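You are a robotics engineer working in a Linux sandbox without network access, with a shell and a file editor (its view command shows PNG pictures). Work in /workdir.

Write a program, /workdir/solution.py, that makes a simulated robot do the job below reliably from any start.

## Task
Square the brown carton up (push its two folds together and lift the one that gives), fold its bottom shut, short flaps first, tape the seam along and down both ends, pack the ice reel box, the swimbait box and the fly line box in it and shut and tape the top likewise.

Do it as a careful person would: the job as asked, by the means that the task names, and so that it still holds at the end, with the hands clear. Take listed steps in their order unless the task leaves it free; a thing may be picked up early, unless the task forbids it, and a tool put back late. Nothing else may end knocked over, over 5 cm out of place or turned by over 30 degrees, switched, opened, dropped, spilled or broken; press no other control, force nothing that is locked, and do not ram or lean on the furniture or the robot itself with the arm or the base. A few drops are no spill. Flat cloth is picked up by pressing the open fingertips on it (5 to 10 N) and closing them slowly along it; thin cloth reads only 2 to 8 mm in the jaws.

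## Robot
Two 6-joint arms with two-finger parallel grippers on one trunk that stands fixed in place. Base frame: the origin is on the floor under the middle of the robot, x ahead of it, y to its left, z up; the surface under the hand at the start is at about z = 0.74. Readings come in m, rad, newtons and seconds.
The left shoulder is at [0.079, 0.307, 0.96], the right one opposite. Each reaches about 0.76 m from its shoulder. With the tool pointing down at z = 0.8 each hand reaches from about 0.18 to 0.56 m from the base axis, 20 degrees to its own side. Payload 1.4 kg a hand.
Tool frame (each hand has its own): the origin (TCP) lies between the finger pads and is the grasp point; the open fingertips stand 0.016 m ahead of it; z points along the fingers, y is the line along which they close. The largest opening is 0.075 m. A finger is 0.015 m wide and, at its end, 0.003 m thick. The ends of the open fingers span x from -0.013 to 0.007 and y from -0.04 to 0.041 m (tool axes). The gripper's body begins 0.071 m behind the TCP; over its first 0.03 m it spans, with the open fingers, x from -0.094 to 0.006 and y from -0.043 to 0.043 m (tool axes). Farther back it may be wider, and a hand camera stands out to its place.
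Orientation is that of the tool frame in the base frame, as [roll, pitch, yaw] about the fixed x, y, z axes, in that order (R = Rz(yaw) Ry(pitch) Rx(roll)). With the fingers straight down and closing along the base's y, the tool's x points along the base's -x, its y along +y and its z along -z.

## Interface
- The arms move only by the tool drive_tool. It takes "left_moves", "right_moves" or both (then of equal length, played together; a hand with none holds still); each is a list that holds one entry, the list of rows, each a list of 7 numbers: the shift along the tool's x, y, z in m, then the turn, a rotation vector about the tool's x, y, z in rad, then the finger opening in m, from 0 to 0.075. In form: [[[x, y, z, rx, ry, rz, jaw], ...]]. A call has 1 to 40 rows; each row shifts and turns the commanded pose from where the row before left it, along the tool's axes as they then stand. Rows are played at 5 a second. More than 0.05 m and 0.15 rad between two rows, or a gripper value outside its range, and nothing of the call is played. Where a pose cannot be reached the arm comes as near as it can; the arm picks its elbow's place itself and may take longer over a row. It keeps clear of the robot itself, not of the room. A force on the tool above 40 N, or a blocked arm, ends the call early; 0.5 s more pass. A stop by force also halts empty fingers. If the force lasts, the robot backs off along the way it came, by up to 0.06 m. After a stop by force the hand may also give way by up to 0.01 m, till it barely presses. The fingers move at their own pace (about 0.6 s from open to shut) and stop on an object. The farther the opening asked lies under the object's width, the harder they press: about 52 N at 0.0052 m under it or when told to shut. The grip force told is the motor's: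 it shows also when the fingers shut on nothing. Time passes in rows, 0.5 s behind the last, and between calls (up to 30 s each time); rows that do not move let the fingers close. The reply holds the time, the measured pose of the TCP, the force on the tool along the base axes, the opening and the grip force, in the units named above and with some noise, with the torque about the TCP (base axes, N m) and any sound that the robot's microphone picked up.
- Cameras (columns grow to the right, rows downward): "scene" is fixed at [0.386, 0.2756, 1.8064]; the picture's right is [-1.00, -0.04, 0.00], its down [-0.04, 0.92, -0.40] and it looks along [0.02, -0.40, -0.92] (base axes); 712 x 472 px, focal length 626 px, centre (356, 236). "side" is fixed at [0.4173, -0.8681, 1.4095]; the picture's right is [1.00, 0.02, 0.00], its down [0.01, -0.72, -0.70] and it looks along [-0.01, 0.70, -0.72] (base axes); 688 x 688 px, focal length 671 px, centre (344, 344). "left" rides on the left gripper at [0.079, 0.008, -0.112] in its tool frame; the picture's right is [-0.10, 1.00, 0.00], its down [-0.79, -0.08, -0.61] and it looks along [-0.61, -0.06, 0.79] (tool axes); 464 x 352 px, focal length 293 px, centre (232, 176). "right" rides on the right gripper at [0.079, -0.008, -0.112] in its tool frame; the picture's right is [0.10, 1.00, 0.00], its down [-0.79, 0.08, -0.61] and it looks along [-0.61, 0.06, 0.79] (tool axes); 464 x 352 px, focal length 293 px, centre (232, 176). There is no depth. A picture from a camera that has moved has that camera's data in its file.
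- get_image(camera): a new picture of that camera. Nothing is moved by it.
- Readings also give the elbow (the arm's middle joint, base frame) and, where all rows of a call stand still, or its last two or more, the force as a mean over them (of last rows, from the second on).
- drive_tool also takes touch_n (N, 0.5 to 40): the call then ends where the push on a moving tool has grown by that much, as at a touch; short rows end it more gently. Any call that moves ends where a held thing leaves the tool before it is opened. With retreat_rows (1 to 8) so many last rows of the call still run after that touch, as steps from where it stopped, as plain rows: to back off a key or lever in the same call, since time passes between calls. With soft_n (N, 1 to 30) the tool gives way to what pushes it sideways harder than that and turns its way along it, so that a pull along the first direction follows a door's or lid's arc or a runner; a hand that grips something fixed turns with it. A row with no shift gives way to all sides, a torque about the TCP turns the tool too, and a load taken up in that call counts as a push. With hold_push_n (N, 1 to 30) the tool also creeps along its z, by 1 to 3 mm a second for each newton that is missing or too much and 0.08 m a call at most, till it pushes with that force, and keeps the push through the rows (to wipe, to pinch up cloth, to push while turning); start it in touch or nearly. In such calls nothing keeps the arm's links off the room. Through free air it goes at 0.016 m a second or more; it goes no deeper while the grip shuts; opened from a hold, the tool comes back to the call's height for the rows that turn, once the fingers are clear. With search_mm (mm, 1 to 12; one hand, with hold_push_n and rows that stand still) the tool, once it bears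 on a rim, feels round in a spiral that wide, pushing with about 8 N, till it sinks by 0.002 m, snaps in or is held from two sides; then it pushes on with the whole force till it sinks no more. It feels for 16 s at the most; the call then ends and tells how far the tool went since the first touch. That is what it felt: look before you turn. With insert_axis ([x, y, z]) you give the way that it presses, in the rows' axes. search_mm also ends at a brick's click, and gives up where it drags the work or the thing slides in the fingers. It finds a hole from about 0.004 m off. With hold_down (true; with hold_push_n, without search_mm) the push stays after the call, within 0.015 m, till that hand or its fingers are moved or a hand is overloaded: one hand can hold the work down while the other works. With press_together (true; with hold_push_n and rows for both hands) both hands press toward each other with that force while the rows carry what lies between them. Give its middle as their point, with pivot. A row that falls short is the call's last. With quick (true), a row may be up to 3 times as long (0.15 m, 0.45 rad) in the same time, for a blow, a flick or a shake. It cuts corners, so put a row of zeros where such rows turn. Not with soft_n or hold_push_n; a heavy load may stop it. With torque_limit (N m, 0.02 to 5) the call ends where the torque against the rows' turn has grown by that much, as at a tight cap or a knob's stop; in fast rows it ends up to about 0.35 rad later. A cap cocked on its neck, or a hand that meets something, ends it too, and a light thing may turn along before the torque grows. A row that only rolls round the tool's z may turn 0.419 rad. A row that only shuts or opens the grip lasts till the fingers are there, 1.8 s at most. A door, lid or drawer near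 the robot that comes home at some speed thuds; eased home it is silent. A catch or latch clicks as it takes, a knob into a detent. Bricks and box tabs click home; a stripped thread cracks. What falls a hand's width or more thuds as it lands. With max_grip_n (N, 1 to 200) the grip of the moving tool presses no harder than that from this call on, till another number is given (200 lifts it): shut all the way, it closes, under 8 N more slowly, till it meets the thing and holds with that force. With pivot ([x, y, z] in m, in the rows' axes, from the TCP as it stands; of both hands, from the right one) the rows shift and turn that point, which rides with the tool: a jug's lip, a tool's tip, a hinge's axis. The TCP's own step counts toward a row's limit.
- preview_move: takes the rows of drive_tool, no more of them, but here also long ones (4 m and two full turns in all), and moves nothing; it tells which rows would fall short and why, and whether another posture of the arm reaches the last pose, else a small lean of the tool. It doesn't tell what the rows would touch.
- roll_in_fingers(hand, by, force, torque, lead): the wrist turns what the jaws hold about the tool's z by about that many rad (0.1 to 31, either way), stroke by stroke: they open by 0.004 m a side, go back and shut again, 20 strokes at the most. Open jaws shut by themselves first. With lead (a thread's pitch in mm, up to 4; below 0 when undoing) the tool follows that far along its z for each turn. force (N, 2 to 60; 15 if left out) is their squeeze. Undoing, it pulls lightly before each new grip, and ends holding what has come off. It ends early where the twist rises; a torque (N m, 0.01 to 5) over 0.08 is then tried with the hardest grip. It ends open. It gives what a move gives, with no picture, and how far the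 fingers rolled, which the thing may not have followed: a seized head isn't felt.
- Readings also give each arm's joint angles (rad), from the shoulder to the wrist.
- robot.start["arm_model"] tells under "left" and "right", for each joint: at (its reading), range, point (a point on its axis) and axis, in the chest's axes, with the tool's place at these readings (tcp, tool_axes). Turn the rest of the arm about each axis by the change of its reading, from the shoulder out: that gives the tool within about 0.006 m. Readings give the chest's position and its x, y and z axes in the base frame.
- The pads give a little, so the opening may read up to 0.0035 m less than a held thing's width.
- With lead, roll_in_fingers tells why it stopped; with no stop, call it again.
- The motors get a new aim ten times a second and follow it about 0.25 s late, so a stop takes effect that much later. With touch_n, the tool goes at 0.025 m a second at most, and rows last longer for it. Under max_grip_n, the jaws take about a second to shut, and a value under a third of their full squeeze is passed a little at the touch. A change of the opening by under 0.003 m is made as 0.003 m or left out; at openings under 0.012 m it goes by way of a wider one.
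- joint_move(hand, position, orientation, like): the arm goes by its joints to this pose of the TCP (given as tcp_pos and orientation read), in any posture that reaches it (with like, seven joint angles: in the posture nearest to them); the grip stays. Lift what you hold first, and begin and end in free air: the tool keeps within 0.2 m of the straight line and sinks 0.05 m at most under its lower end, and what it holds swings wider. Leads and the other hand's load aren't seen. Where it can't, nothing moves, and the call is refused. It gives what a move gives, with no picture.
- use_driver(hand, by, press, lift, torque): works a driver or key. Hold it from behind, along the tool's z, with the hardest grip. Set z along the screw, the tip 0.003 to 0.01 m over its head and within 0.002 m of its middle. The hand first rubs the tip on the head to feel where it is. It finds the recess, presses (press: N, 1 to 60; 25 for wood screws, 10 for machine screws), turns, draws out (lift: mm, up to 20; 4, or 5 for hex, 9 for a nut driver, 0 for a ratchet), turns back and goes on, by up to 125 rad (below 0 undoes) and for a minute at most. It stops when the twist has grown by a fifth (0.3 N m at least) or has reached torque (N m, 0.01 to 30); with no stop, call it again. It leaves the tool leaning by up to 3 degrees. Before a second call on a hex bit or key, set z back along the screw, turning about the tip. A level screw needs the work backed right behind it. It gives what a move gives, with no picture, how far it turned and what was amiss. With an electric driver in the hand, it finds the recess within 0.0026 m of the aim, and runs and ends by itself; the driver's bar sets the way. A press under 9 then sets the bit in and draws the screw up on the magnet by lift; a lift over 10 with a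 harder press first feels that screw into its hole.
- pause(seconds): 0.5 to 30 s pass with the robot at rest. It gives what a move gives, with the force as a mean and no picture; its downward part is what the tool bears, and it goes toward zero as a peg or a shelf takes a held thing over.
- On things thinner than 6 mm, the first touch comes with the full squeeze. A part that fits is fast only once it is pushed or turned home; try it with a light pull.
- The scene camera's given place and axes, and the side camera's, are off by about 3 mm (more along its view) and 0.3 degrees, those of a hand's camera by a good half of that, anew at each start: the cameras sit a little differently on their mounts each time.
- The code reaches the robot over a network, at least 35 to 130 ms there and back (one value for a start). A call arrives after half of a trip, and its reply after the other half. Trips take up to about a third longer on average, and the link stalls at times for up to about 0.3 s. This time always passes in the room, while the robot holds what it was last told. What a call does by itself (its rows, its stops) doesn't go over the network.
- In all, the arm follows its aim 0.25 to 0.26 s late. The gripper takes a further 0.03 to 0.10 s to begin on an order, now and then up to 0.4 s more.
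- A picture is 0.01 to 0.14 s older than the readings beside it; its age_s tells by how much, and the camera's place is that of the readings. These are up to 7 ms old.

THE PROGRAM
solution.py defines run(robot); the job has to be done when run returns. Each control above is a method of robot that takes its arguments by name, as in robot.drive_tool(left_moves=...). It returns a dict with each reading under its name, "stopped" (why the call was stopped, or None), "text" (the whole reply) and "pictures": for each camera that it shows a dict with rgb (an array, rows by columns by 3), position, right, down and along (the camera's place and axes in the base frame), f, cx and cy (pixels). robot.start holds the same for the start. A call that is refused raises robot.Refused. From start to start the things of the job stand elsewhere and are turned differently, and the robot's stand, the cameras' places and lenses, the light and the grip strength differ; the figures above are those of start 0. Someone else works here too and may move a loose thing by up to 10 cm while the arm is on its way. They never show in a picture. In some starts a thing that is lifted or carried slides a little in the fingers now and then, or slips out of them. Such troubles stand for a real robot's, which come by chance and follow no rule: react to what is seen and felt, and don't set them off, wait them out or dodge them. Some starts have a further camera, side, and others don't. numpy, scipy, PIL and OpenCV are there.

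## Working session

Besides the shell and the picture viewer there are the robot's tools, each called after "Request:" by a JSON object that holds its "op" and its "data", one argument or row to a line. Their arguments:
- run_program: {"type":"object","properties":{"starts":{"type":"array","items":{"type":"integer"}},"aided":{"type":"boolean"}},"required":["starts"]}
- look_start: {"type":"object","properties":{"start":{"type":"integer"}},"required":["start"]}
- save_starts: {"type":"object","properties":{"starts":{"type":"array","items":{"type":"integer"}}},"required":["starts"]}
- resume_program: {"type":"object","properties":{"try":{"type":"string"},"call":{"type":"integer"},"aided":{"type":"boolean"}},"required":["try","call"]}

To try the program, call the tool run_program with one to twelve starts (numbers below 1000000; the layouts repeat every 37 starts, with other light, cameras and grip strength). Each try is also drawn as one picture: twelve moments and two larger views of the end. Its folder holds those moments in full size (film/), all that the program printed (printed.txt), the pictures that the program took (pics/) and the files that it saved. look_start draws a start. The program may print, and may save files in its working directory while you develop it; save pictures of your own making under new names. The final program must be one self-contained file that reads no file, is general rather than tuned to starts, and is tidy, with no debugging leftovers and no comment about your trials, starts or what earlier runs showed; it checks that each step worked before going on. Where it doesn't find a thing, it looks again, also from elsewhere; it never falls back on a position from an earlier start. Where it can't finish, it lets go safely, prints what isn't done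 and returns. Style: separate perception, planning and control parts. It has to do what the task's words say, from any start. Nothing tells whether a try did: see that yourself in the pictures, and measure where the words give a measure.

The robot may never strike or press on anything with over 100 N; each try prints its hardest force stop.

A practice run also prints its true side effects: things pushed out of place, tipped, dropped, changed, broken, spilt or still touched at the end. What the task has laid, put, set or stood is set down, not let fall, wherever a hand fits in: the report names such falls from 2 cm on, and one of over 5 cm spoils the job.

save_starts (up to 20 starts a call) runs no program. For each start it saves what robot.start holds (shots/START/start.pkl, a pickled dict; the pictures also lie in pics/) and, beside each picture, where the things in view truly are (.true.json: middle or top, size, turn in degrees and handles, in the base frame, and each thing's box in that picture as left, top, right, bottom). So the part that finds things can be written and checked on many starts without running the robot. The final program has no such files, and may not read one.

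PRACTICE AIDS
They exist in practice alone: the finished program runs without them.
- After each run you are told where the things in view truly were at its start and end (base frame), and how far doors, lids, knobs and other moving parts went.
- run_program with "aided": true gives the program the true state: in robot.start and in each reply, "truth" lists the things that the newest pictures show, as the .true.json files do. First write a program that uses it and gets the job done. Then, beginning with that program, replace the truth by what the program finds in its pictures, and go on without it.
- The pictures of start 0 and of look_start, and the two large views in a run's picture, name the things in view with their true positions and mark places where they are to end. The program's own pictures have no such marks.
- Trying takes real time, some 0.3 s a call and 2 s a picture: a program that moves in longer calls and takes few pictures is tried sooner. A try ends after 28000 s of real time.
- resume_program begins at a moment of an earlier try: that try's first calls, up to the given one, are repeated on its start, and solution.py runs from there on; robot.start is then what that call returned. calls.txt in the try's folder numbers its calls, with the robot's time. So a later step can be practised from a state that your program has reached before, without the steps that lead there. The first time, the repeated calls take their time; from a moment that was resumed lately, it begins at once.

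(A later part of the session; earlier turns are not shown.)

```bash
cd /workdir && cat src/60_rig.py
```

```text
# ----------------------------------------------------------------------------------------------
# Control: the arms
# ----------------------------------------------------------------------------------------------

ROW_TIME, MOST_ROWS = 0.2, 40


def thinned(start, path, shift, turn):
    """Few of a way's poses, with about this shift or turn between them."""
    poses = np.array([start, *path])
    distance, angle = gap(poses[:-1], poses[1:])
    cost = np.append(0, np.cumsum(np.maximum(np.maximum(distance / shift, angle / turn), 1e-6)))
    places = np.interp(np.linspace(0, cost[-1], int(np.ceil(1.05 * cost[-1])) + 1)[1:], cost, np.arange(len(poses)))
    return [between(poses[k], poses[k + 1], place - k)
            for place, k in zip(places, np.minimum(places.astype(int), len(poses) - 2))]


class Rig:
    """The robot, driven by the true poses of its hands."""

    def __init__(self, robot, scene):
        self.robot, self.scene, self.reading = robot, scene, robot.start
        self.calibration = Calibration(robot.start)
        self.sent = {hand: read_pose(robot.start, hand) for hand in HANDS}
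        self.openings = dict.fromkeys(HANDS, OPEN)
        self.held, self.fallen, self.heard = {}, set(), []
        eyes = [picture["position"] for camera, picture in robot.start["pictures"].items() if camera not in HANDS]
        self.rests = {hand: plan_rest(hand, eyes) for hand in HANDS}

    def at(self, hand):
        return self.calibration.true(hand, read_pose(self.reading, hand))

    def gap(self, hand):
        return self.reading[hand + "_finger_gap"]

    def force(self, hand):
        return np.array(self.reading[hand + "_contact_force"])

    def load(self, hand):
        if hand in self.held:
            name, grip = self.held[hand]
            return self.scene.things[name].load(grip)

    def balls(self, hand):
        return arm_balls(hand, self.at(hand), self.gap(hand), self.load(hand))

    def view(self, camera, picture=None):
        picture = picture or self.robot.get_image(camera=camera)["pictures"][camera]
        return View(camera, picture, self.calibration, [arm_balls(h, self.at(h), self.gap(h)) for h in HANDS])

    def bearing(self, hand, tools):
        """The poses to aim at, so that a heavy load does not pull the hand down from these."""
        name, grip = self.held.get(hand, (None, None))
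        return pressing(hand, tools, GUN_WEIGHT * Z, apply(inverse(grip), GUN_WEIGHT_POINT)) if name == GUN else tools

    def follow(self, paths, speed=0.1, spin=0.6, still=0, **options):
        """Move hands together through equally many poses each. Gives whether a wanted touch has ended the move."""
        aims = {hand: np.array([self.sent[hand], *self.calibration.read(hand, self.bearing(hand, np.array(path)))])
                for hand, path in paths.items()}
        distance, angle = np.max([gap(path[:-1], path[1:]) for path in aims.values()], axis=0)
        counts = np.ceil(np.maximum(distance / speed, angle / spin) / ROW_TIME - 0.02).astype(int)
        steps = [(k, (n + 1) / count) for k, count in enumerate(counts) for n in range(count)]
        steps += [(len(counts) - 1, 1)] * max(still, not steps)
        for first in range(0, len(steps), MOST_ROWS):
            moves = {}
            for hand, path in aims.items():
                rows = []
                for k, share in steps[first:first + MOST_ROWS]:
                    aim = between(path[k], path[k + 1], share)
                    step, self.sent[hand] = inverse(self.sent[hand]) @ aim, aim
                    rows.append([float(value) for value in (*step[:3, 3], *rotvec_of(step), self.openings[hand])])
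                moves[hand + "_moves"] = [rows]
            trouble = self.call(self.robot.drive_tool, **moves, **options)
            if trouble:
                self.sent.update({hand: read_pose(self.reading, hand) for hand in paths})
                if "touch_n" in options and "as was asked" in trouble:
                    return True
                raise Mishap(trouble)
        return False

    def lower(self, hand, tools, leeway=0.008):
        """Take a hand gently down through some poses; it may bear on something only at about the last one's height."""
        if self.follow({hand: tools}, 0.03, touch_n=10) and self.at(hand)[2, 3] > tools[-1][2, 3] + leeway:
            raise Mishap(f"the {hand} hand has met something on its way down")

    def call(self, control, **arguments):
        """Gives what has cut the call short, if anything."""
        try:
            self.reading = control(**arguments)
        except self.robot.Refused as refusal:
            return "refused: " + str(refusal)
        lines, trouble = self.reading["text"].split("\n"), self.reading["stopped"]
        self.heard += [sound for line in lines if line.startswith("heard") for sound in re.findall(r"\w+", line)]
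        if trouble:
            self.sent = {hand: read_pose(self.reading, hand) for hand in HANDS}
        for hand, (name, grip) in list(self.held.items()):
            thing, frame = self.scene.things[name], self.at(hand) @ inverse(grip)
            if self.gap(hand) < 0.012 or f"({hand} hand): the held thing left" in str(trouble):
                self.fallen.add(self.release(hand))
                frame, trouble = thing.resting(frame), f"the {name} has slipped out of the fingers"
            self.scene.put(at(thing, frame))
        return trouble or next((line for line in lines if "out of reach" in line), None)

    def hold(self, hand, name, grip, tool):
        """Note that a hand has taken a thing with its tool at a pose, and give the pose at which the thing lay."""
        self.held[hand] = name, grip
        self.fallen.discard(name)
        return tool @ inverse(grip)

    def release(self, hand):
        """Note that a hand carries its load no longer, and give the load's name."""
        return self.held.pop(hand)[0]

    def play(self, *strokes, **manner):
        return self.follow({stroke.hand: stroke.aims() for stroke in strokes}, **manner)

    def pause(self, seconds):
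        if trouble := self.call(self.robot.pause, seconds=seconds):
            raise Mishap(trouble)

    def set_fingers(self, hand, opening, force=200, rows=4):
        self.openings[hand] = opening
        trouble = self.call(self.robot.drive_tool, max_grip_n=force,
                            **{hand + "_moves": [[[0.0] * 6 + [float(opening)]] * rows]})
        if trouble and "left the tool" not in trouble:
            raise Mishap(trouble)

    def rooms(self, hand, opening):
        """The clearances of an arm from each thing, the table and the robot, as a function of its tool's poses."""
        load, other = self.load(hand), self.balls(OTHER[hand])
        scene = self.scene.without(*[name for name, _ in self.held.values()])
        groups = [scene.blocks(*set(scene.things) - {name}) for name in scene.things] + [[TABLE_BLOCK]]
        groups += [scene.carton.blocks()] if CARTON in scene.things else []

        def rooms(tools):
            balls = arm_balls(hand, tools, opening, load)
            from_things = [clearance(balls, group) for group in groups]
            return np.stack([*from_things, own_room(balls), spacing(balls, other) - 0.03], -1)

        return rooms

    def travel(self, hand, goal, opening=None):
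        """Take a hand through free air to a pose; the other arm makes way if it has to."""
        opening = self.openings[hand] if opening is None else opening
        self.make_way(hand, [goal])
        rooms = self.rooms(hand, self.gap(hand) if hand in self.held else max(opening, self.gap(hand)))
        path = free_path(hand, self.at(hand), goal, rooms)
        if path is None:
            raise Mishap(f"the {hand} arm finds no free way")
        self.openings[hand] = opening
        speed, spin = (0.16, 0.55) if hand in self.held else (0.24, 0.72)
        self.follow({hand: thinned(self.at(hand), path, speed * ROW_TIME, spin * ROW_TIME)}, speed, spin, still=1)
        distance, angle = gap(self.sent[hand], read_pose(self.reading, hand))
        if distance > 0.02 and hand not in self.held:
            raise Mishap(f"something holds the {hand} hand back")
        if (distance > 0.004 or angle > 2 * DEG) and hand not in self.held:
            self.sent[hand] = read_pose(self.reading, hand)
            self.follow({hand: [goal]}, still=1)

    def make_way(self, hand, tools):
        """Draw the other arm back if it is idle and near any of these poses."""
        other = OTHER[hand]
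        near = spacing(arm_balls(hand, np.array(tools), OPEN, self.load(hand)), self.balls(other)).min() < 0.06
        if near and other not in self.held and not self.resting(other):
            self.rest(other)

    def resting(self, hand):
        return gap(self.at(hand), self.rests[hand])[0] < 0.03

    def rest(self, *hands):
        for hand in hands:
            if not self.resting(hand):
                self.travel(hand, self.rests[hand])

    def withdraw(self):
        """Stop pressing with both hands at once, and back each out of whatever it has stopped in."""
        with contextlib.suppress(Mishap):
            self.follow({hand: [self.at(hand)] for hand in HANDS}, 0.06)
        scene = self.scene.without(*[name for name, _ in self.held.values()])
        for hand in HANDS:
            if hand not in self.held and self.reading[hand + "_gripper_force"] > 2 and self.gap(hand) > BOARD / 3:
                self.set_fingers(hand, min(self.gap(hand) + 0.025, OPEN))
        for hand in sorted(HANDS, key=lambda hand: hand not in self.held):
            if self.rooms(hand, self.gap(hand))(self.at(hand)).min() < 0.02:
                way = plan_withdrawal(scene, hand, self.at(hand), self.gap(hand), self.balls(OTHER[hand]),
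                                      self.load(hand))
                with contextlib.suppress(Mishap):
                    self.follow({hand: [way]}, 0.06)
```

```bash
cd /workdir && ls runs/121_start247 runs/121_start247/film; ls runs/121_start247/pics | tail -60 | tr '\n' ' '; cat runs/121_start247/printed.txt; cat src/46_plan_items.py
```

```text
runs/121_start247:
calls.txt
film
film.png
pics
printed.txt
solution.py

runs/121_start247/film:
00_0s.png
01_640s.png
02_842s.png
03_1007s.png
04_1073s.png
05_1149s.png
06_1207s.png
07_1288s.png
08_1314s.png
09_1349s.png
10_1381s.png
11_1418s.png
828_scene.json 828_scene.png 829_side.json 829_side.png 830_right.json 830_right.png 836_scene.json 836_scene.png 837_side.json 837_side.png 838_right.json 838_right.png 840_right.json 840_right.png 842_left.json 842_left.png 843_scene.json 843_scene.png 844_side.json 844_side.png 846_scene.json 846_scene.png 847_side.json 847_side.png 848_right.json 848_right.png 854_scene.json 854_scene.png 855_side.json 855_side.png 856_right.json 856_right.png 859_right.json 859_right.png 861_left.json 861_left.png 862_scene.json 862_scene.png 863_side.json 863_side.png 865_scene.json 865_scene.png 866_side.json 866_side.png 867_right.json 867_right.png 873_scene.json 873_scene.png 874_side.json 874_side.png 875_right.json 875_right.png 877_right.json 877_right.png 879_left.json 879_left.png 880_scene.json 880_scene.png 881_side.json 881_side.png trying again: the grip has missed the swimbait box
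trying again: the tape has parted
trying again: the tape has parted
trying again: the fly line box has slipped out of the fingers
Giving up: too many attempts have failed. Not done: folding the top's short flaps, folding the top's long flaps, taping the top, putting the tape gun back.
# ----------------------------------------------------------------------------------------------
# Planning: picking boxes up, setting them aside and packing them
# ----------------------------------------------------------------------------------------------

HOVER, HOOK_DEPTH = 0.055, 0.013
FLOOR, SNUG = -0.045, 0.07
BOX_HANDY, GUN_HANDY = vec(0.38, 0.26, TABLE), vec(0.4, -0.48, TABLE)
# The ends of the carton stay free, so that the short flaps can be creased deep into it.
PACKING = {"ice reel box": upright(0.029 * Y, 0),
           "swimbait box": upright(-0.034 * Y, 0),
           "fly line box": upright(0.016 * Y, SHUT)}


def width_in(box, grip):
    return 2 * np.abs(grip[:3, 1]) @ box.solids[0].half


def box_grips(box):
    """Tool poses in a box's frame that take it by two upright faces, and how much speaks against each."""
    half, up = box.solids[0].half, np.rint(box.frame[2, :3])
    tilt, camera, along = grid(np.arange(-60, 61, 5) * DEG, vec(-1, 1), vec(-0.6, -0.3, 0, 0.3, 0.6))
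    grips, costs = [], []
    for closing in np.eye(3):
        if closing @ up == 0 and closing @ half < 0.03:
            length = cross(up, closing)
            axes = tool_axes(swung(-up, length, tilt), camera[:, None] * swung(length, up, tilt))
            spots = along[:, None] * length * half + (np.abs(up) @ half - 0.023) * up
            grips.append(placed(TIP, axes, spots))
            costs.append(0.12 * np.abs(along) + 0.03 * np.abs(tilt))
    return np.concatenate(grips), np.concatenate(costs)


def picks(scene, name, hand):
    """The grips with which a hand can take a box where it lies, and their worth."""
    box = scene.things[name]
    grips, costs = box_grips(box)
    tools = box.frame @ grips
    score = worth(hand, [tools, shifted(tools, HOVER * Z)], OPEN, scene.blocks(name), slack=0.004)
    balls = arm_balls(hand, tools, OPEN)
    room = np.minimum(clearance(balls[:, PALM], [TABLE_BLOCK] + box.blocks()),
                      clearance(balls, [scene.carton.hull()]) - 0.005)
    score = np.minimum(score, PER_METRE * room)
    keep = (score > LEAST) & (clearance(balls, [TABLE_BLOCK]) > 0.002)
    return grips[keep], score[keep], costs[keep]


def parking_spots(scene, name, keep_free, count=72):
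    """Poses for a box in easy reach of the left hand, away from other things and from some blocks."""
    box = scene.things[name]
    frames = scattered(box.frame, spots_in((0.24, 0.62), (0.1, 0.45), 0.025), np.arange(0, 360, 30) * DEG)
    rim = apply(frames, box.solids[0].rim(0, 0.03))
    points = with_radii(rim, np.zeros(rim.shape[1]))
    inland = scene.inland(rim).min(axis=1)
    room = np.min([clearance(points, scene.blocks(name)) - 0.03, clearance(points, keep_free), inland - 0.015], axis=0)
    reach = np.linalg.norm(frames[:, :2, 3] - ARM_BASE["left"][:2], axis=1)
    score = 2 * np.minimum(room, 0.02) + 0.3 * np.minimum(inland, 0.07) - np.maximum(np.abs(reach - 0.33) - 0.07, 0)
    order = np.argsort(0.15 * gap(frames, box.frame)[0] - score)
    return frames[order[room[order] > min(0, max(room.max() - 0.005, -0.01))][:count]]


def free_spot(scene, name, hand, grip, goal):
    """The goal for a held box, or the nearest free pose if something else has come to lie there."""
    box, blocks = scene.things[name], scene.blocks(name) + TRUNK
    frames = shifted(goal, np.column_stack(grid(*[np.arange(-8, 9) * 0.02] * 2, [0])))
    rim, tools = apply(frames, box.solids[0].rim(0, 0.02)), frames @ grip
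    room = np.minimum(clearance(with_radii(rim, np.zeros(rim.shape[1])), blocks), scene.inland(rim).min(axis=1) + 0.015)
    distance = gap(frames, goal)[0]
    free = worth(hand, [tools, shifted(tools, HOVER * Z)], OPEN, blocks, slack=0.006) > 0
    free &= room > np.where(distance > 0.01, 0.015, 0)
    return frames[np.argmin(distance + ~free)]


def plan_transfer(scene, name, goals):
    """A hand, its grip on a box and one of the goals, for a move across the table."""
    plans = []
    for hand in HANDS:
        grips, first, costs = picks(scene, name, hand)
        for rank, goal in enumerate(goals if len(grips) else ()):
            tools = goal @ grips
            score = worth(hand, [tools, shifted(tools, HOVER * Z)], OPEN, scene.blocks(name), score=first)
            rating = np.where(score > LEAST, 1 + np.minimum(score, 0.25) - costs - 0.0005 * rank, 0)
            plans.append((rating.max(), hand, grips[rating.argmax()], goal))
    return plans[best(vec(0, *[plan[0] for plan in plans]), "move the " + name) - 1][1:]


def slide_gains(scene, name, ways):
    """How much it helps to slide a thing by each of these shifts, in view of what it would run into."""
    thing = scene.things[name]
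    rim = np.vstack([block.rim(0, 0.03) for block in thing.solids])
    swept = np.concatenate([apply(shifted(thing.frame, share * ways), rim) for share in (0.3, 0.6, 1)], axis=1)
    room = np.minimum(clearance(with_radii(swept, np.zeros(swept.shape[1])), scene.blocks(name) + TRUNK),
                      scene.inland(swept).min(axis=1))
    middles, handy = thing.frame[:2, 3] + ways[:, :2], GUN_HANDY if name == GUN else BOX_HANDY
    return 10 * np.minimum(room, 0.015) - np.linalg.norm(middles - handy[:2], axis=1)


def plan_hook(scene, name):
    """A stroke in which slanting fingers reach over the far edge of a box and draw it nearer; and its pose then."""
    box, blocks, leanings = scene.things[name], scene.blocks(name) + [TABLE_BLOCK], attitudes(range(20, 61, 10), 20)
    faces = np.vstack([np.eye(3), -np.eye(3)])
    face, length = grid(np.flatnonzero(np.abs(faces @ box.frame[2, :3]) < 0.5), vec(0.04, 0.07, 0.11))
    normals = faces[face] @ box.frame[:3, :3].T
    slides = -length[:, None] * normals
    gains = slide_gains(scene, name, slides - 0.01 * normals)

    def hook(choice):
        hand, k = choice
        edge = apply(box.frame, (faces[face[k]] + np.rint(box.frame[2, :3])) * box.solids[0].half) - HOOK_DEPTH * Z
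        pick, behind = grid(np.flatnonzero((leanings[:, :, 2] @ normals[k] > 0.2) & (leanings[:, 2, 0] < 0.25)),
                            vec(0.02, 0.03, 0.04))
        first = placed(TIP, leanings[pick], edge + behind[:, None] * normals[k])
        way = -(behind + length[k] - 0.015)[:, None] * normals[k]
        tools = np.array([shifted(first, 0.04 * Z), *(shifted(first, share * way) for share in np.linspace(0, 1, 5)),
                          shifted(first, way + 0.01 * normals[k] + 0.04 * Z)])
        score = worth(hand, tools, 0, blocks, score=PER_METRE * clearance(arm_balls(hand, first, 0), box.blocks()))
        rating = np.minimum(score, 0.2) - 0.1 * np.abs(leanings[pick, :, 2] @ cross(Z, normals[k])) - behind
        chosen = best(np.where(score > LEAST, 1 + rating, 0), "reach behind the " + name)
        return rating[chosen] + 4 * gains[k], Stroke(hand, tools[:, chosen]), shifted(box.frame, slides[k])

    helpful = np.flatnonzero(gains > slide_gains(scene, name, np.zeros((1, 3)))[0] + 0.01)
    return best_plan(hook, itertools.product(HANDS, some(helpful, f"to draw the {name} to")))[1:]


def backed(board, depth):
    """A board made thicker on its outer face, so that it cannot pass between the balls that stand for a hand."""
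    return Block(board.frame @ pose(depth / 2 * Z), 2 * board.half + depth * Z)


def packing_ways(carton, box, level):
    """Ways for a box from over the carton down to its place, by moment and candidate, and how much speaks against each.

    The hand fills the carton nearly from end to end, so the box may lean, dip and shift a little to suit it.
    """
    spot = PACKING[box.name]
    beside = np.sign(spot[1, 3]) * np.rint(spot[0, 0])
    lean, half_turn, dip, shift = grid(np.unique(beside * vec(8, 12, 16)) * DEG, vec(0, np.pi),
                                       np.linspace(-10, 10, 9) * DEG, np.linspace(-0.008, 0.008, 5))
    up = np.rint(box.frame[2, :3])
    length = Y if up[0] else X
    axes = (rot(lean[:, None] * X) @ spot[:3, :3] @ rot(dip[:, None] * Y) @ rot(half_turn[:, None] * Z)
            @ np.array([length, cross(up, length), up]))
    heights = level - (axes[:, 2] @ box.corners().T).min(axis=1)
    goals = pose(apply(spot, shift[:, None] * X) + heights[:, None] * Z, axes)
    over = (crease(Y)[2] + FLAP + 0.015 - level) * Z - 0.016 * beside * Y
    ways = np.array([shifted(goals, rise) for rise in (over, over / 2 + 0.0275 * Z, 0.055 * Z, 0.025 * Z, 0 * Z)])
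    return carton.frame @ ways, 0.1 * np.abs(lean) + 0.25 * np.abs(dip) + 2 * np.abs(shift)


def plan_packing(scene, name, level, held=None):
    """The worth, the hand, its grip on a box, and the box's way down to a level in the carton.

    Held is the hand and the grip, if the box has been taken already.
    """
    carton, box, plans = scene.carton, scene.things[name], []
    blocks = scene.blocks(CARTON, *ITEMS) + [backed(board, 0.02) for board in carton.blocks()]
    ways, against = packing_ways(carton, box, level)
    for hand in held[:1] if held else HANDS:
        grips, first, costs = (held[1][None], vec(AMPLE), vec(0)) if held else picks(scene, name, hand)
        way, grip = np.nonzero(np.abs((ways[-1, :, None] @ grips)[..., 2, 0]) < 0.25)
        if len(way):
            tools = ways[::-1, way] @ grips[grip]
            score = worth(hand, tools, width_in(box, grips[0]) + 0.006, blocks, slack=0.005 if held else 0.001)
            rating = 2 * np.minimum(score, 0.2) + 0.2 * np.minimum(first[grip], 0.2) - 0.2 * costs[grip] - against[way]
            k = np.argmax(rating + (score > (LEAST if held else SNUG)))
            plans.append((score[k] * (held is not None or score[k] > SNUG), hand, grips[grip[k]], ways[:, way[k]]))
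    return plans[best(vec(0, *[plan[0] for plan in plans]), "pack the " + name) - 1]


def packing_stands(scene, name, level):
    """Poses on the table from which a box can be packed, for one that cannot be from where it lies."""
    box = scene.things[name]
    spots = (spot for spot in parking_spots(scene, name, [scene.carton.hull()], 240)[::5]
             if planned_worth(plan_packing, scene.having(at(box, spot)), name, level))
    return list(itertools.islice(spots, 8))
```

```bash
cd /workdir && cat src/62_lookout.py
```

```text
# ----------------------------------------------------------------------------------------------
# Control: taking pictures and keeping the scene up to date
# ----------------------------------------------------------------------------------------------

SEARCH_SPOTS = (("right", 0.43, -0.5), ("left", 0.45, 0.2), ("left", 0.62, 0.1), ("right", 0.45, -0.2),
                ("left", 0.3, 0.1), ("right", 0.3, -0.45), ("left", 0.45, 0.38), ("right", 0.55, -0.62),
                ("right", 0.65, -0.2))
SURE, LIKELY, FAIR = 0.7, 0.45, 0.35
FEW_POINTS, BARE, STAYS_SHUT = 25, 0.05, 66 * DEG


class Lookout:
    def __init__(self, rig):
        self.rig, self.scene = rig, rig.scene
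        self.fixed = [camera for camera in rig.calibration.cameras if camera not in HANDS]

    def views(self, *hands):
        """New pictures from the fixed cameras and from these hands where they are."""
        return [self.rig.view(camera) for camera in self.fixed + list(hands)]

    def look(self, hand, points, **wishes):
        """Take a hand's camera to where it sees the points."""
        rig = self.rig
        rig.travel(hand, plan_look(self.scene, hand, rig.calibration.mounts[hand], rig.at(hand), rig.balls(OTHER[hand]),
                                   points, **wishes))
        return rig.view(hand)

    def look_over(self, hand, x, y):
        return self.look(hand, np.column_stack(grid(x + vec(-0.12, 0, 0.12), y + vec(-0.13, 0, 0.13), [TABLE])),
                         distance=0.4)

    def survey(self):
        """Calibrate hands and cameras on the flat carton, and find everything."""
        rig, scene = self.rig, self.scene
        scene.put(at(Thing(LEAFLET, {}, [Block(pose((0.8, -0.1, 0.88)), (0.56, 1.0, 0.3))]), pose()))
        views = [rig.view(camera, picture) for camera, picture in rig.reading["pictures"].items()]
        rig.rest(*HANDS)
        views += self.views()
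        flat = Carton(frame=lying(upright(TABLE * Z, -SHUT), FLAT))
        for spots in np.array_split(np.arange(len(SEARCH_SPOTS)), 4):
            views += [self.look_over(*SEARCH_SPOTS[k]) for k in spots[:2]]
            rough = [view for view in views if view.camera not in HANDS]
            fits = [refined(rough, guess, TRUNK) for guess in guesses(views, flat, [flat.frame[:3, :3]])]
            scene.put(best_fit(fits).thing)
            for hand in HANDS:
                rig.rest(OTHER[hand])
                earlier = []
                for _ in range(5):
                    views.append(self.look(hand, scene.carton.hull().rim(0, 0.13), unlike=earlier, distance=0.36))
                    earlier.append(rig.at(hand))
            rig.rest(*HANDS)
            if rig.calibration.fit(views, scene.carton, TRUNK + PLINTHS).share > FAIR:
                break
        else:
            raise Stuck(f"the {CARTON} is nowhere to be seen")
        scene.put(right_way_round(views, scene.carton))
        scene.table = find_table(views)
        del scene.things[LEAFLET]
        for thing in [leaflet(), tape_gun(), *map(item, ITEMS)]:
            scene.put(self.search([thing], [np.eye(3)], views))

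    def search(self, shapes, attitudes, views):
        """Find a thing anywhere. Where these views don't show it, look again and from elsewhere.

        A spot at which a little of it seems to show is looked at from above.
        """
        name, hands = shapes[0].name, [hand for hand in HANDS if hand not in self.rig.held]
        spots, hints, newer = [spot for spot in SEARCH_SPOTS if spot[0] in hands], [], []
        choices = [views]
        while True:
            for choice in choices:
                fit = best_fit(find(choice, shape, attitudes, self.scene.hiding(name)) for shape in shapes)
                if fit.hits >= FEW_POINTS and fit.share >= FAIR * (0.6 if name == LEAFLET else 1):
                    return fit.thing
            frame = fit.thing.frame
            earlier = [tool for hint, tool in hints if gap(hint, frame)[0] < 0.1]
            if not newer:
                self.rig.rest(*HANDS)
                newest = self.views()
            elif fit.hits > FEW_POINTS / 3 and len(earlier) < 2 and len(hints) < 4:
                hand = max(hands, key=lambda hand: SIDE[hand] * frame[1, 3])
                newest = [self.look(hand, apply(frame, fit.thing.corners()), unlike=earlier, facing=Z)]
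                hints.append((frame, self.rig.at(hand)))
            elif spots:
                newest = [self.look_over(*spots.pop(0))]
            else:
                raise Stuck(f"the {name} is nowhere to be seen")
            newer += newest
            choices = [view for view in views if view.camera in HANDS] + newer, newer, newest

    def look_over_boxes(self):
        """A view from above of the boxes on the table, which the carton may hide from the fixed cameras."""
        middles = [self.scene.things[name].frame[:3, 3] for name in ITEMS if name in self.scene.things]
        return [self.look("left", np.array(middles), facing=Z, distance=0.38)] if middles else []

    def check_boxes(self, views, but):
        """Someone may move a box to where a hand is about to go; these views must not show any at a new place."""
        for name in [name for name in ITEMS if name in self.scene.things and name != but]:
            box, hiding = self.scene.things[name], self.scene.hiding(name)
            fit = refined(views, box, hiding)
            if fit.share < SURE or fit.hits < FEW_POINTS:
                fit = best_fit([fit, find(views, box, [box.frame[:3, :3]], hiding)])
            if fit.hits >= FEW_POINTS and fit.share > 0.6 and gap(fit.thing.frame, box.frame)[0] > 0.02:
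                self.scene.put(nearest_twin(fit.thing, box.frame))
                raise Moved(f"the {name} is not where it was")

    def glance(self, name, views, *other_shapes):
        """Correct a thing's pose by these views. Gives False if they show that it is gone."""
        shapes, hiding = [self.scene.things[name], *other_shapes], self.scene.hiding(name)
        fit = best_fit(refined(views, shape, hiding) for shape in shapes)
        if fit.shown < FEW_POINTS:
            return True
        if fit.share < SURE:
            fit = best_fit([fit] + [find(views, shape, [shape.frame[:3, :3]], hiding) for shape in shapes])
        if fit.share < SURE and name in ITEMS:
            tipped = find(views, fit.thing, resting_attitudes(fit.thing), hiding)
            fit = tipped if tipped.share > max(SURE, fit.share + 0.15) and tipped.hits > fit.hits else fit
        if fit.share >= FAIR:
            self.scene.put(nearest_twin(fit.thing, shapes[0].frame))
        return fit.share >= FAIR

    def locate(self, name, views, *other_shapes):
        """Correct a thing's pose by these views, or find it anew if it is not there."""
        if not self.glance(name, views, *other_shapes):
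            self.find_anew(name, views, *other_shapes)
        return self.scene.things[name]

    def find_anew(self, name, views, *other_shapes):
        thing = self.scene.things[name]
        self.scene.put(nearest_twin(self.search([thing, *other_shapes], resting_attitudes(thing), views), thing.frame))

    def look_at(self, name, hands=None):
        """Views of a thing from these hands, or else from the free one on its side, and from the fixed cameras."""
        thing = self.scene.things[name]
        points = apply(thing.frame, thing.corners())
        hands = hands or [max(set(HANDS) - set(self.rig.held), key=lambda hand: SIDE[hand] * points[:, 1].mean())]
        return [self.look(hand, points) for hand in hands] + self.views()

    def inspect(self, name, hands=None, *other_shapes):
        """Locate a thing with a hand's camera brought to look at it."""
        expected = self.scene.things[name]
        self.glance(name, self.views(), *other_shapes)
        with self.scene.wary_of(expected):
            views = self.look_at(name, hands)
        return self.locate(name, views, expected, *other_shapes)

    def inspect_anew(self, name):
        """Find out where and how a thing rests that has tumbled to about where it is thought to be."""
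        self.find_anew(name, self.look_at(name))

    def inspect_load(self, hand, from_aside=False):
        """Find out how a thing sits in a hand's fingers; from aside, the other hand's camera sees how it is tilted."""
        rig, (name, _), other = self.rig, self.rig.held[hand], OTHER[hand]
        thing, tool, aside = self.scene.things[name], rig.at(hand), []
        if from_aside:
            aside = [self.look(other, apply(thing.frame, thing.solids[0].corners()), distance=0.28,
                               facing=tool[:3, 1] * np.sign(tool[:3, 1] @ (ARM_BASE[other] - tool[:3, 3])))]
            aside[0].doubt = 0.02
        views, hiding = self.views(hand), self.scene.hiding(name)
        fit = refined(aside + views, thing, hiding, NARROWING, tool)
        if max(fit.share, refined(views, fit.thing, hiding, NARROWING[-1:], tool).share) < LIKELY:
            raise Mishap(f"the {name} has shifted in the fingers")
        self.scene.put(fit.thing)
        rig.held[hand] = name, inverse(fit.thing.frame) @ tool
        return rig.held[hand][1]

    def look_on_flaps(self, first):
        """Views of the standing carton's upper end from both hands, one after the other, and from the fixed cameras."""
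        frame = self.scene.carton.rightward().frame
        points = apply(frame, np.column_stack(grid((-0.11, 0, 0.11), (-0.07, 0.07), [LID])))
        return [self.look(hand, points, facing=unit(Z - 0.7 * SIDE[hand] * frame[:3, 0]), distance=0.27)
                for hand in (first, OTHER[first]) if hand not in self.rig.held] + self.views()

    def inspect_flaps(self, hand, flaps=(), angle=0):
        """Locate the standing carton and read its upper flaps, of which this hand may have folded some to an angle."""
        scene, before = self.scene, self.scene.carton.upper
        self.glance(CARTON, self.views(hand), scene.carton.folded(flaps, angle))
        scene.put(scene.carton.changed(upper=before))
        views = self.look_on_flaps(hand)
        carton = self.locate(CARTON, views, scene.carton.folded(flaps, angle))
        open_to_view = SHORTS + LONGS if carton.upper[list(LONGS)].max() < 20 * DEG else LONGS
        self.read_flaps(views, flaps, [index for index in open_to_view if index not in flaps])

    def read_flaps(self, views, flaps, untouched=()):
        """Read the angles of some upper flaps, and check those of untouched ones."""
        carton, hiding = self.scene.carton, self.scene.hiding(CARTON)
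        for index in (*flaps, *untouched):
            carton = with_flap_read(views, carton, index, hiding, 7.0 if index in untouched else 2.0)
        self.scene.put(refined(views, carton, hiding, NARROWING[2:]).thing)

    def sees_shut(self, views):
        """Whether both long flaps, which have been pressed shut, are so in these views."""
        self.scene.put(self.scene.carton.folded(range(4), SHUT))
        self.read_flaps(views, (), LONGS)
        return self.scene.carton.upper[list(LONGS)].min() > STAYS_SHUT

    def relocate_carton(self, views, closely):
        """Find the carton after a move that was cut short; one that lies may have opened or fallen flat."""
        carton = self.scene.carton
        unfolded = not carton.stands() and max(*carton.upper, *carton.lower) < 20 * DEG
        carton = self.locate(CARTON, views, *(opening_stages(carton.place()) if unfolded else ()))
        if closely and carton.stands():
            self.inspect_flaps("right")
        elif closely:
            self.inspect(CARTON)

    def sees_inside(self, hand, name):
        """Whether a box shows within the open carton, from where the hand is or else from right above."""
        carton, (colour, _) = self.scene.carton, ITEMS[name]
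        if not carton.stands() or carton.lower.min() < 80 * DEG:
            return False
        points = apply(carton.frame, np.column_stack(grid(np.arange(-9, 10) / 100, np.arange(-6, 7) / 100, [0])))

        def shows(view):
            view.chroma -= TINT_IN_CARTON
            coloured = sample(view.like(colour), view.project(points)) > 0.5
            return np.sum(view.clear_to(points, carton.blocks()) & coloured) > 8

        return shows(self.rig.view(hand)) or any(
            shows(self.look(hand, points[::7], facing=unit(Z + 0.3 * carton.frame[:3, :3] @ side))) for side in SIDES)

    def inspect_tape(self):
        """Whether the long flaps stay shut, and tape lies along the seam and down both ends."""
        self.rig.rest(*HANDS)
        carton, views = self.scene.carton, self.views()
        for hand, end in (("right", X), ("left", -X)):
            points = apply(carton.frame, [ON_END * end + LID * Z, ON_END * end - 0.01 * Z, LID * Z])
            views.append(self.look(hand, points, facing=carton.frame[:3, :3] @ unit(end + 0.2 * Z), distance=0.26))
        self.locate(CARTON, views)
        if not (self.sees_shut(views) or self.sees_shut(views + self.look_on_flaps("right"))):
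            return False
        self.scene.put(self.scene.carton.folded(range(4), SHUT))
        return not np.any(tape_contrasts(views, self.scene.carton) < BARE)
```

```bash
cd /workdir && ls runs/121_start247/pics | grep png | awk -F_ '$1>690' | tr '\n' ' '; sed -n 690,790p runs/121_start247/calls.txt | cut -c1-200
```

```text
691_side.png 692_left.png 693_scene.png 694_side.png 695_left.png 701_left.png 703_scene.png 704_side.png 705_left.png 712_scene.png 713_side.png 715_right.png 716_scene.png 717_side.png 721_scene.png 722_side.png 723_right.png 724_left.png 728_scene.png 729_side.png 730_right.png 732_right.png 734_left.png 735_scene.png 736_side.png 738_scene.png 739_side.png 740_right.png 746_scene.png 747_side.png 748_right.png 750_right.png 752_left.png 753_scene.png 754_side.png 756_scene.png 757_side.png 758_right.png 764_scene.png 765_side.png 766_right.png 768_right.png 770_left.png 771_scene.png 772_side.png 774_scene.png 775_side.png 776_right.png 782_scene.png 783_side.png 784_right.png 786_right.png 788_left.png 789_scene.png 790_side.png 792_scene.png 793_side.png 794_right.png 800_scene.png 801_side.png 802_right.png 804_right.png 806_left.png 807_scene.png 808_side.png 810_scene.png 811_side.png 812_right.png 818_scene.png 819_side.png 820_right.png 822_right.png 824_left.png 825_scene.png 826_side.png 828_scene.png 829_side.png 830_right.png 836_scene.png 837_side.png 838_right.png 840_right.png 842_left.png 843_scene.png 844_side.png 846_scene.png 847_side.png 848_right.png 854_scene.png 855_side.png 856_right.png 859_right.png 861_left.png 862_scene.png 863_side.png 865_scene.png 866_side.png 867_right.png 873_scene.png 874_side.png 875_right.png 877_right.png 879_left.png 880_scene.png 881_side.png 690 1130.4 s drive_tool
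691 1130.6 s get_image
692 1130.7 s get_image
693 1130.9 s get_image
694 1136.6 s drive_tool
695 1143.4 s drive_tool
696 1148.8 s drive_tool
697 1149.0 s get_image
698 1149.1 s get_image
699 1149.3 s get_image
700 1149.5 s get_image
701 1155.9 s drive_tool
702 1160.6 s pause
703 1163.4 s drive_tool
704 1163.5 s get_image
705 1163.7 s get_image
706 1163.9 s get_image
707 1165.6 s drive_tool
708 1165.7 s get_image
709 1168.3 s drive_tool
710 1168.4 s get_image
711 1168.6 s get_image
712 1168.7 s get_image
713 1171.3 s drive_tool
714 1171.5 s get_image
715 1171.6 s get_image
716 1171.8 s get_image
717 1175.2 s drive_tool
718 1178.4 s drive_tool
719 1188.1 s pause
720 1189.5 s drive_tool
721 1192.2 s drive_tool
722 1192.3 s get_image
723 1192.5 s get_image
724 1192.6 s get_image
725 1198.5 s drive_tool
726 1198.7 s get_image
727 1199.7 s drive_tool
728 1199.8 s get_image
729 1199.9 s get_image
730 1200.1 s get_image
731 1206.5 s drive_tool
732 1206.7 s get_image
733 1206.8 s get_image
734 1207.0 s get_image
735 1210.4 s drive_tool
736 1213.1 s drive_tool
737 1222.7 s pause
738 1224.2 s drive_tool
739 1226.7 s drive_tool
740 1226.8 s get_image
741 1227.0 s get_image
742 1227.2 s get_image
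743 1233.1 s drive_tool
744 1233.2 s get_image
745 1234.2 s drive_tool
746 1234.3 s get_image
747 1234.5 s get_image
748 1234.7 s get_image
749 1241.1 s drive_tool
750 1241.3 s get_image
751 1241.4 s get_image
752 1241.6 s get_image
753 1245.0 s drive_tool
754 1247.4 s drive_tool
755 1257.0 s pause
756 1258.5 s drive_tool
757 1260.9 s drive_tool
758 1261.1 s get_image
759 1261.2 s get_image
760 1261.4 s get_image
761 1263.6 s drive_tool
762 1263.7 s get_image
763 1264.7 s drive_tool
764 1264.9 s get_image
765 1265.0 s get_image
766 1265.2 s get_image
767 1267.7 s drive_tool
768 1267.9 s get_image
769 1268.0 s get_image
770 1268.2 s get_image
771 1271.6 s drive_tool
772 1274.0 s drive_tool
773 1283.6 s pause
774 1285.1 s drive_tool
775 1287.5 s drive_tool
776 1287.7 s get_image
777 1287.8 s get_image
778 1288.0 s get_image
779 1290.2 s drive_tool
780 1290.4 s get_image
781 1291.3 s drive_tool
782 1291.5 s get_image
783 1291.6 s get_image
784 1291.8 s get_image
785 1294.3 s drive_tool
786 1294.5 s get_image
787 1294.6 s get_image
788 1294.8 s get_image
789 1298.2 s drive_tool
790 1300.6 s drive_tool
```

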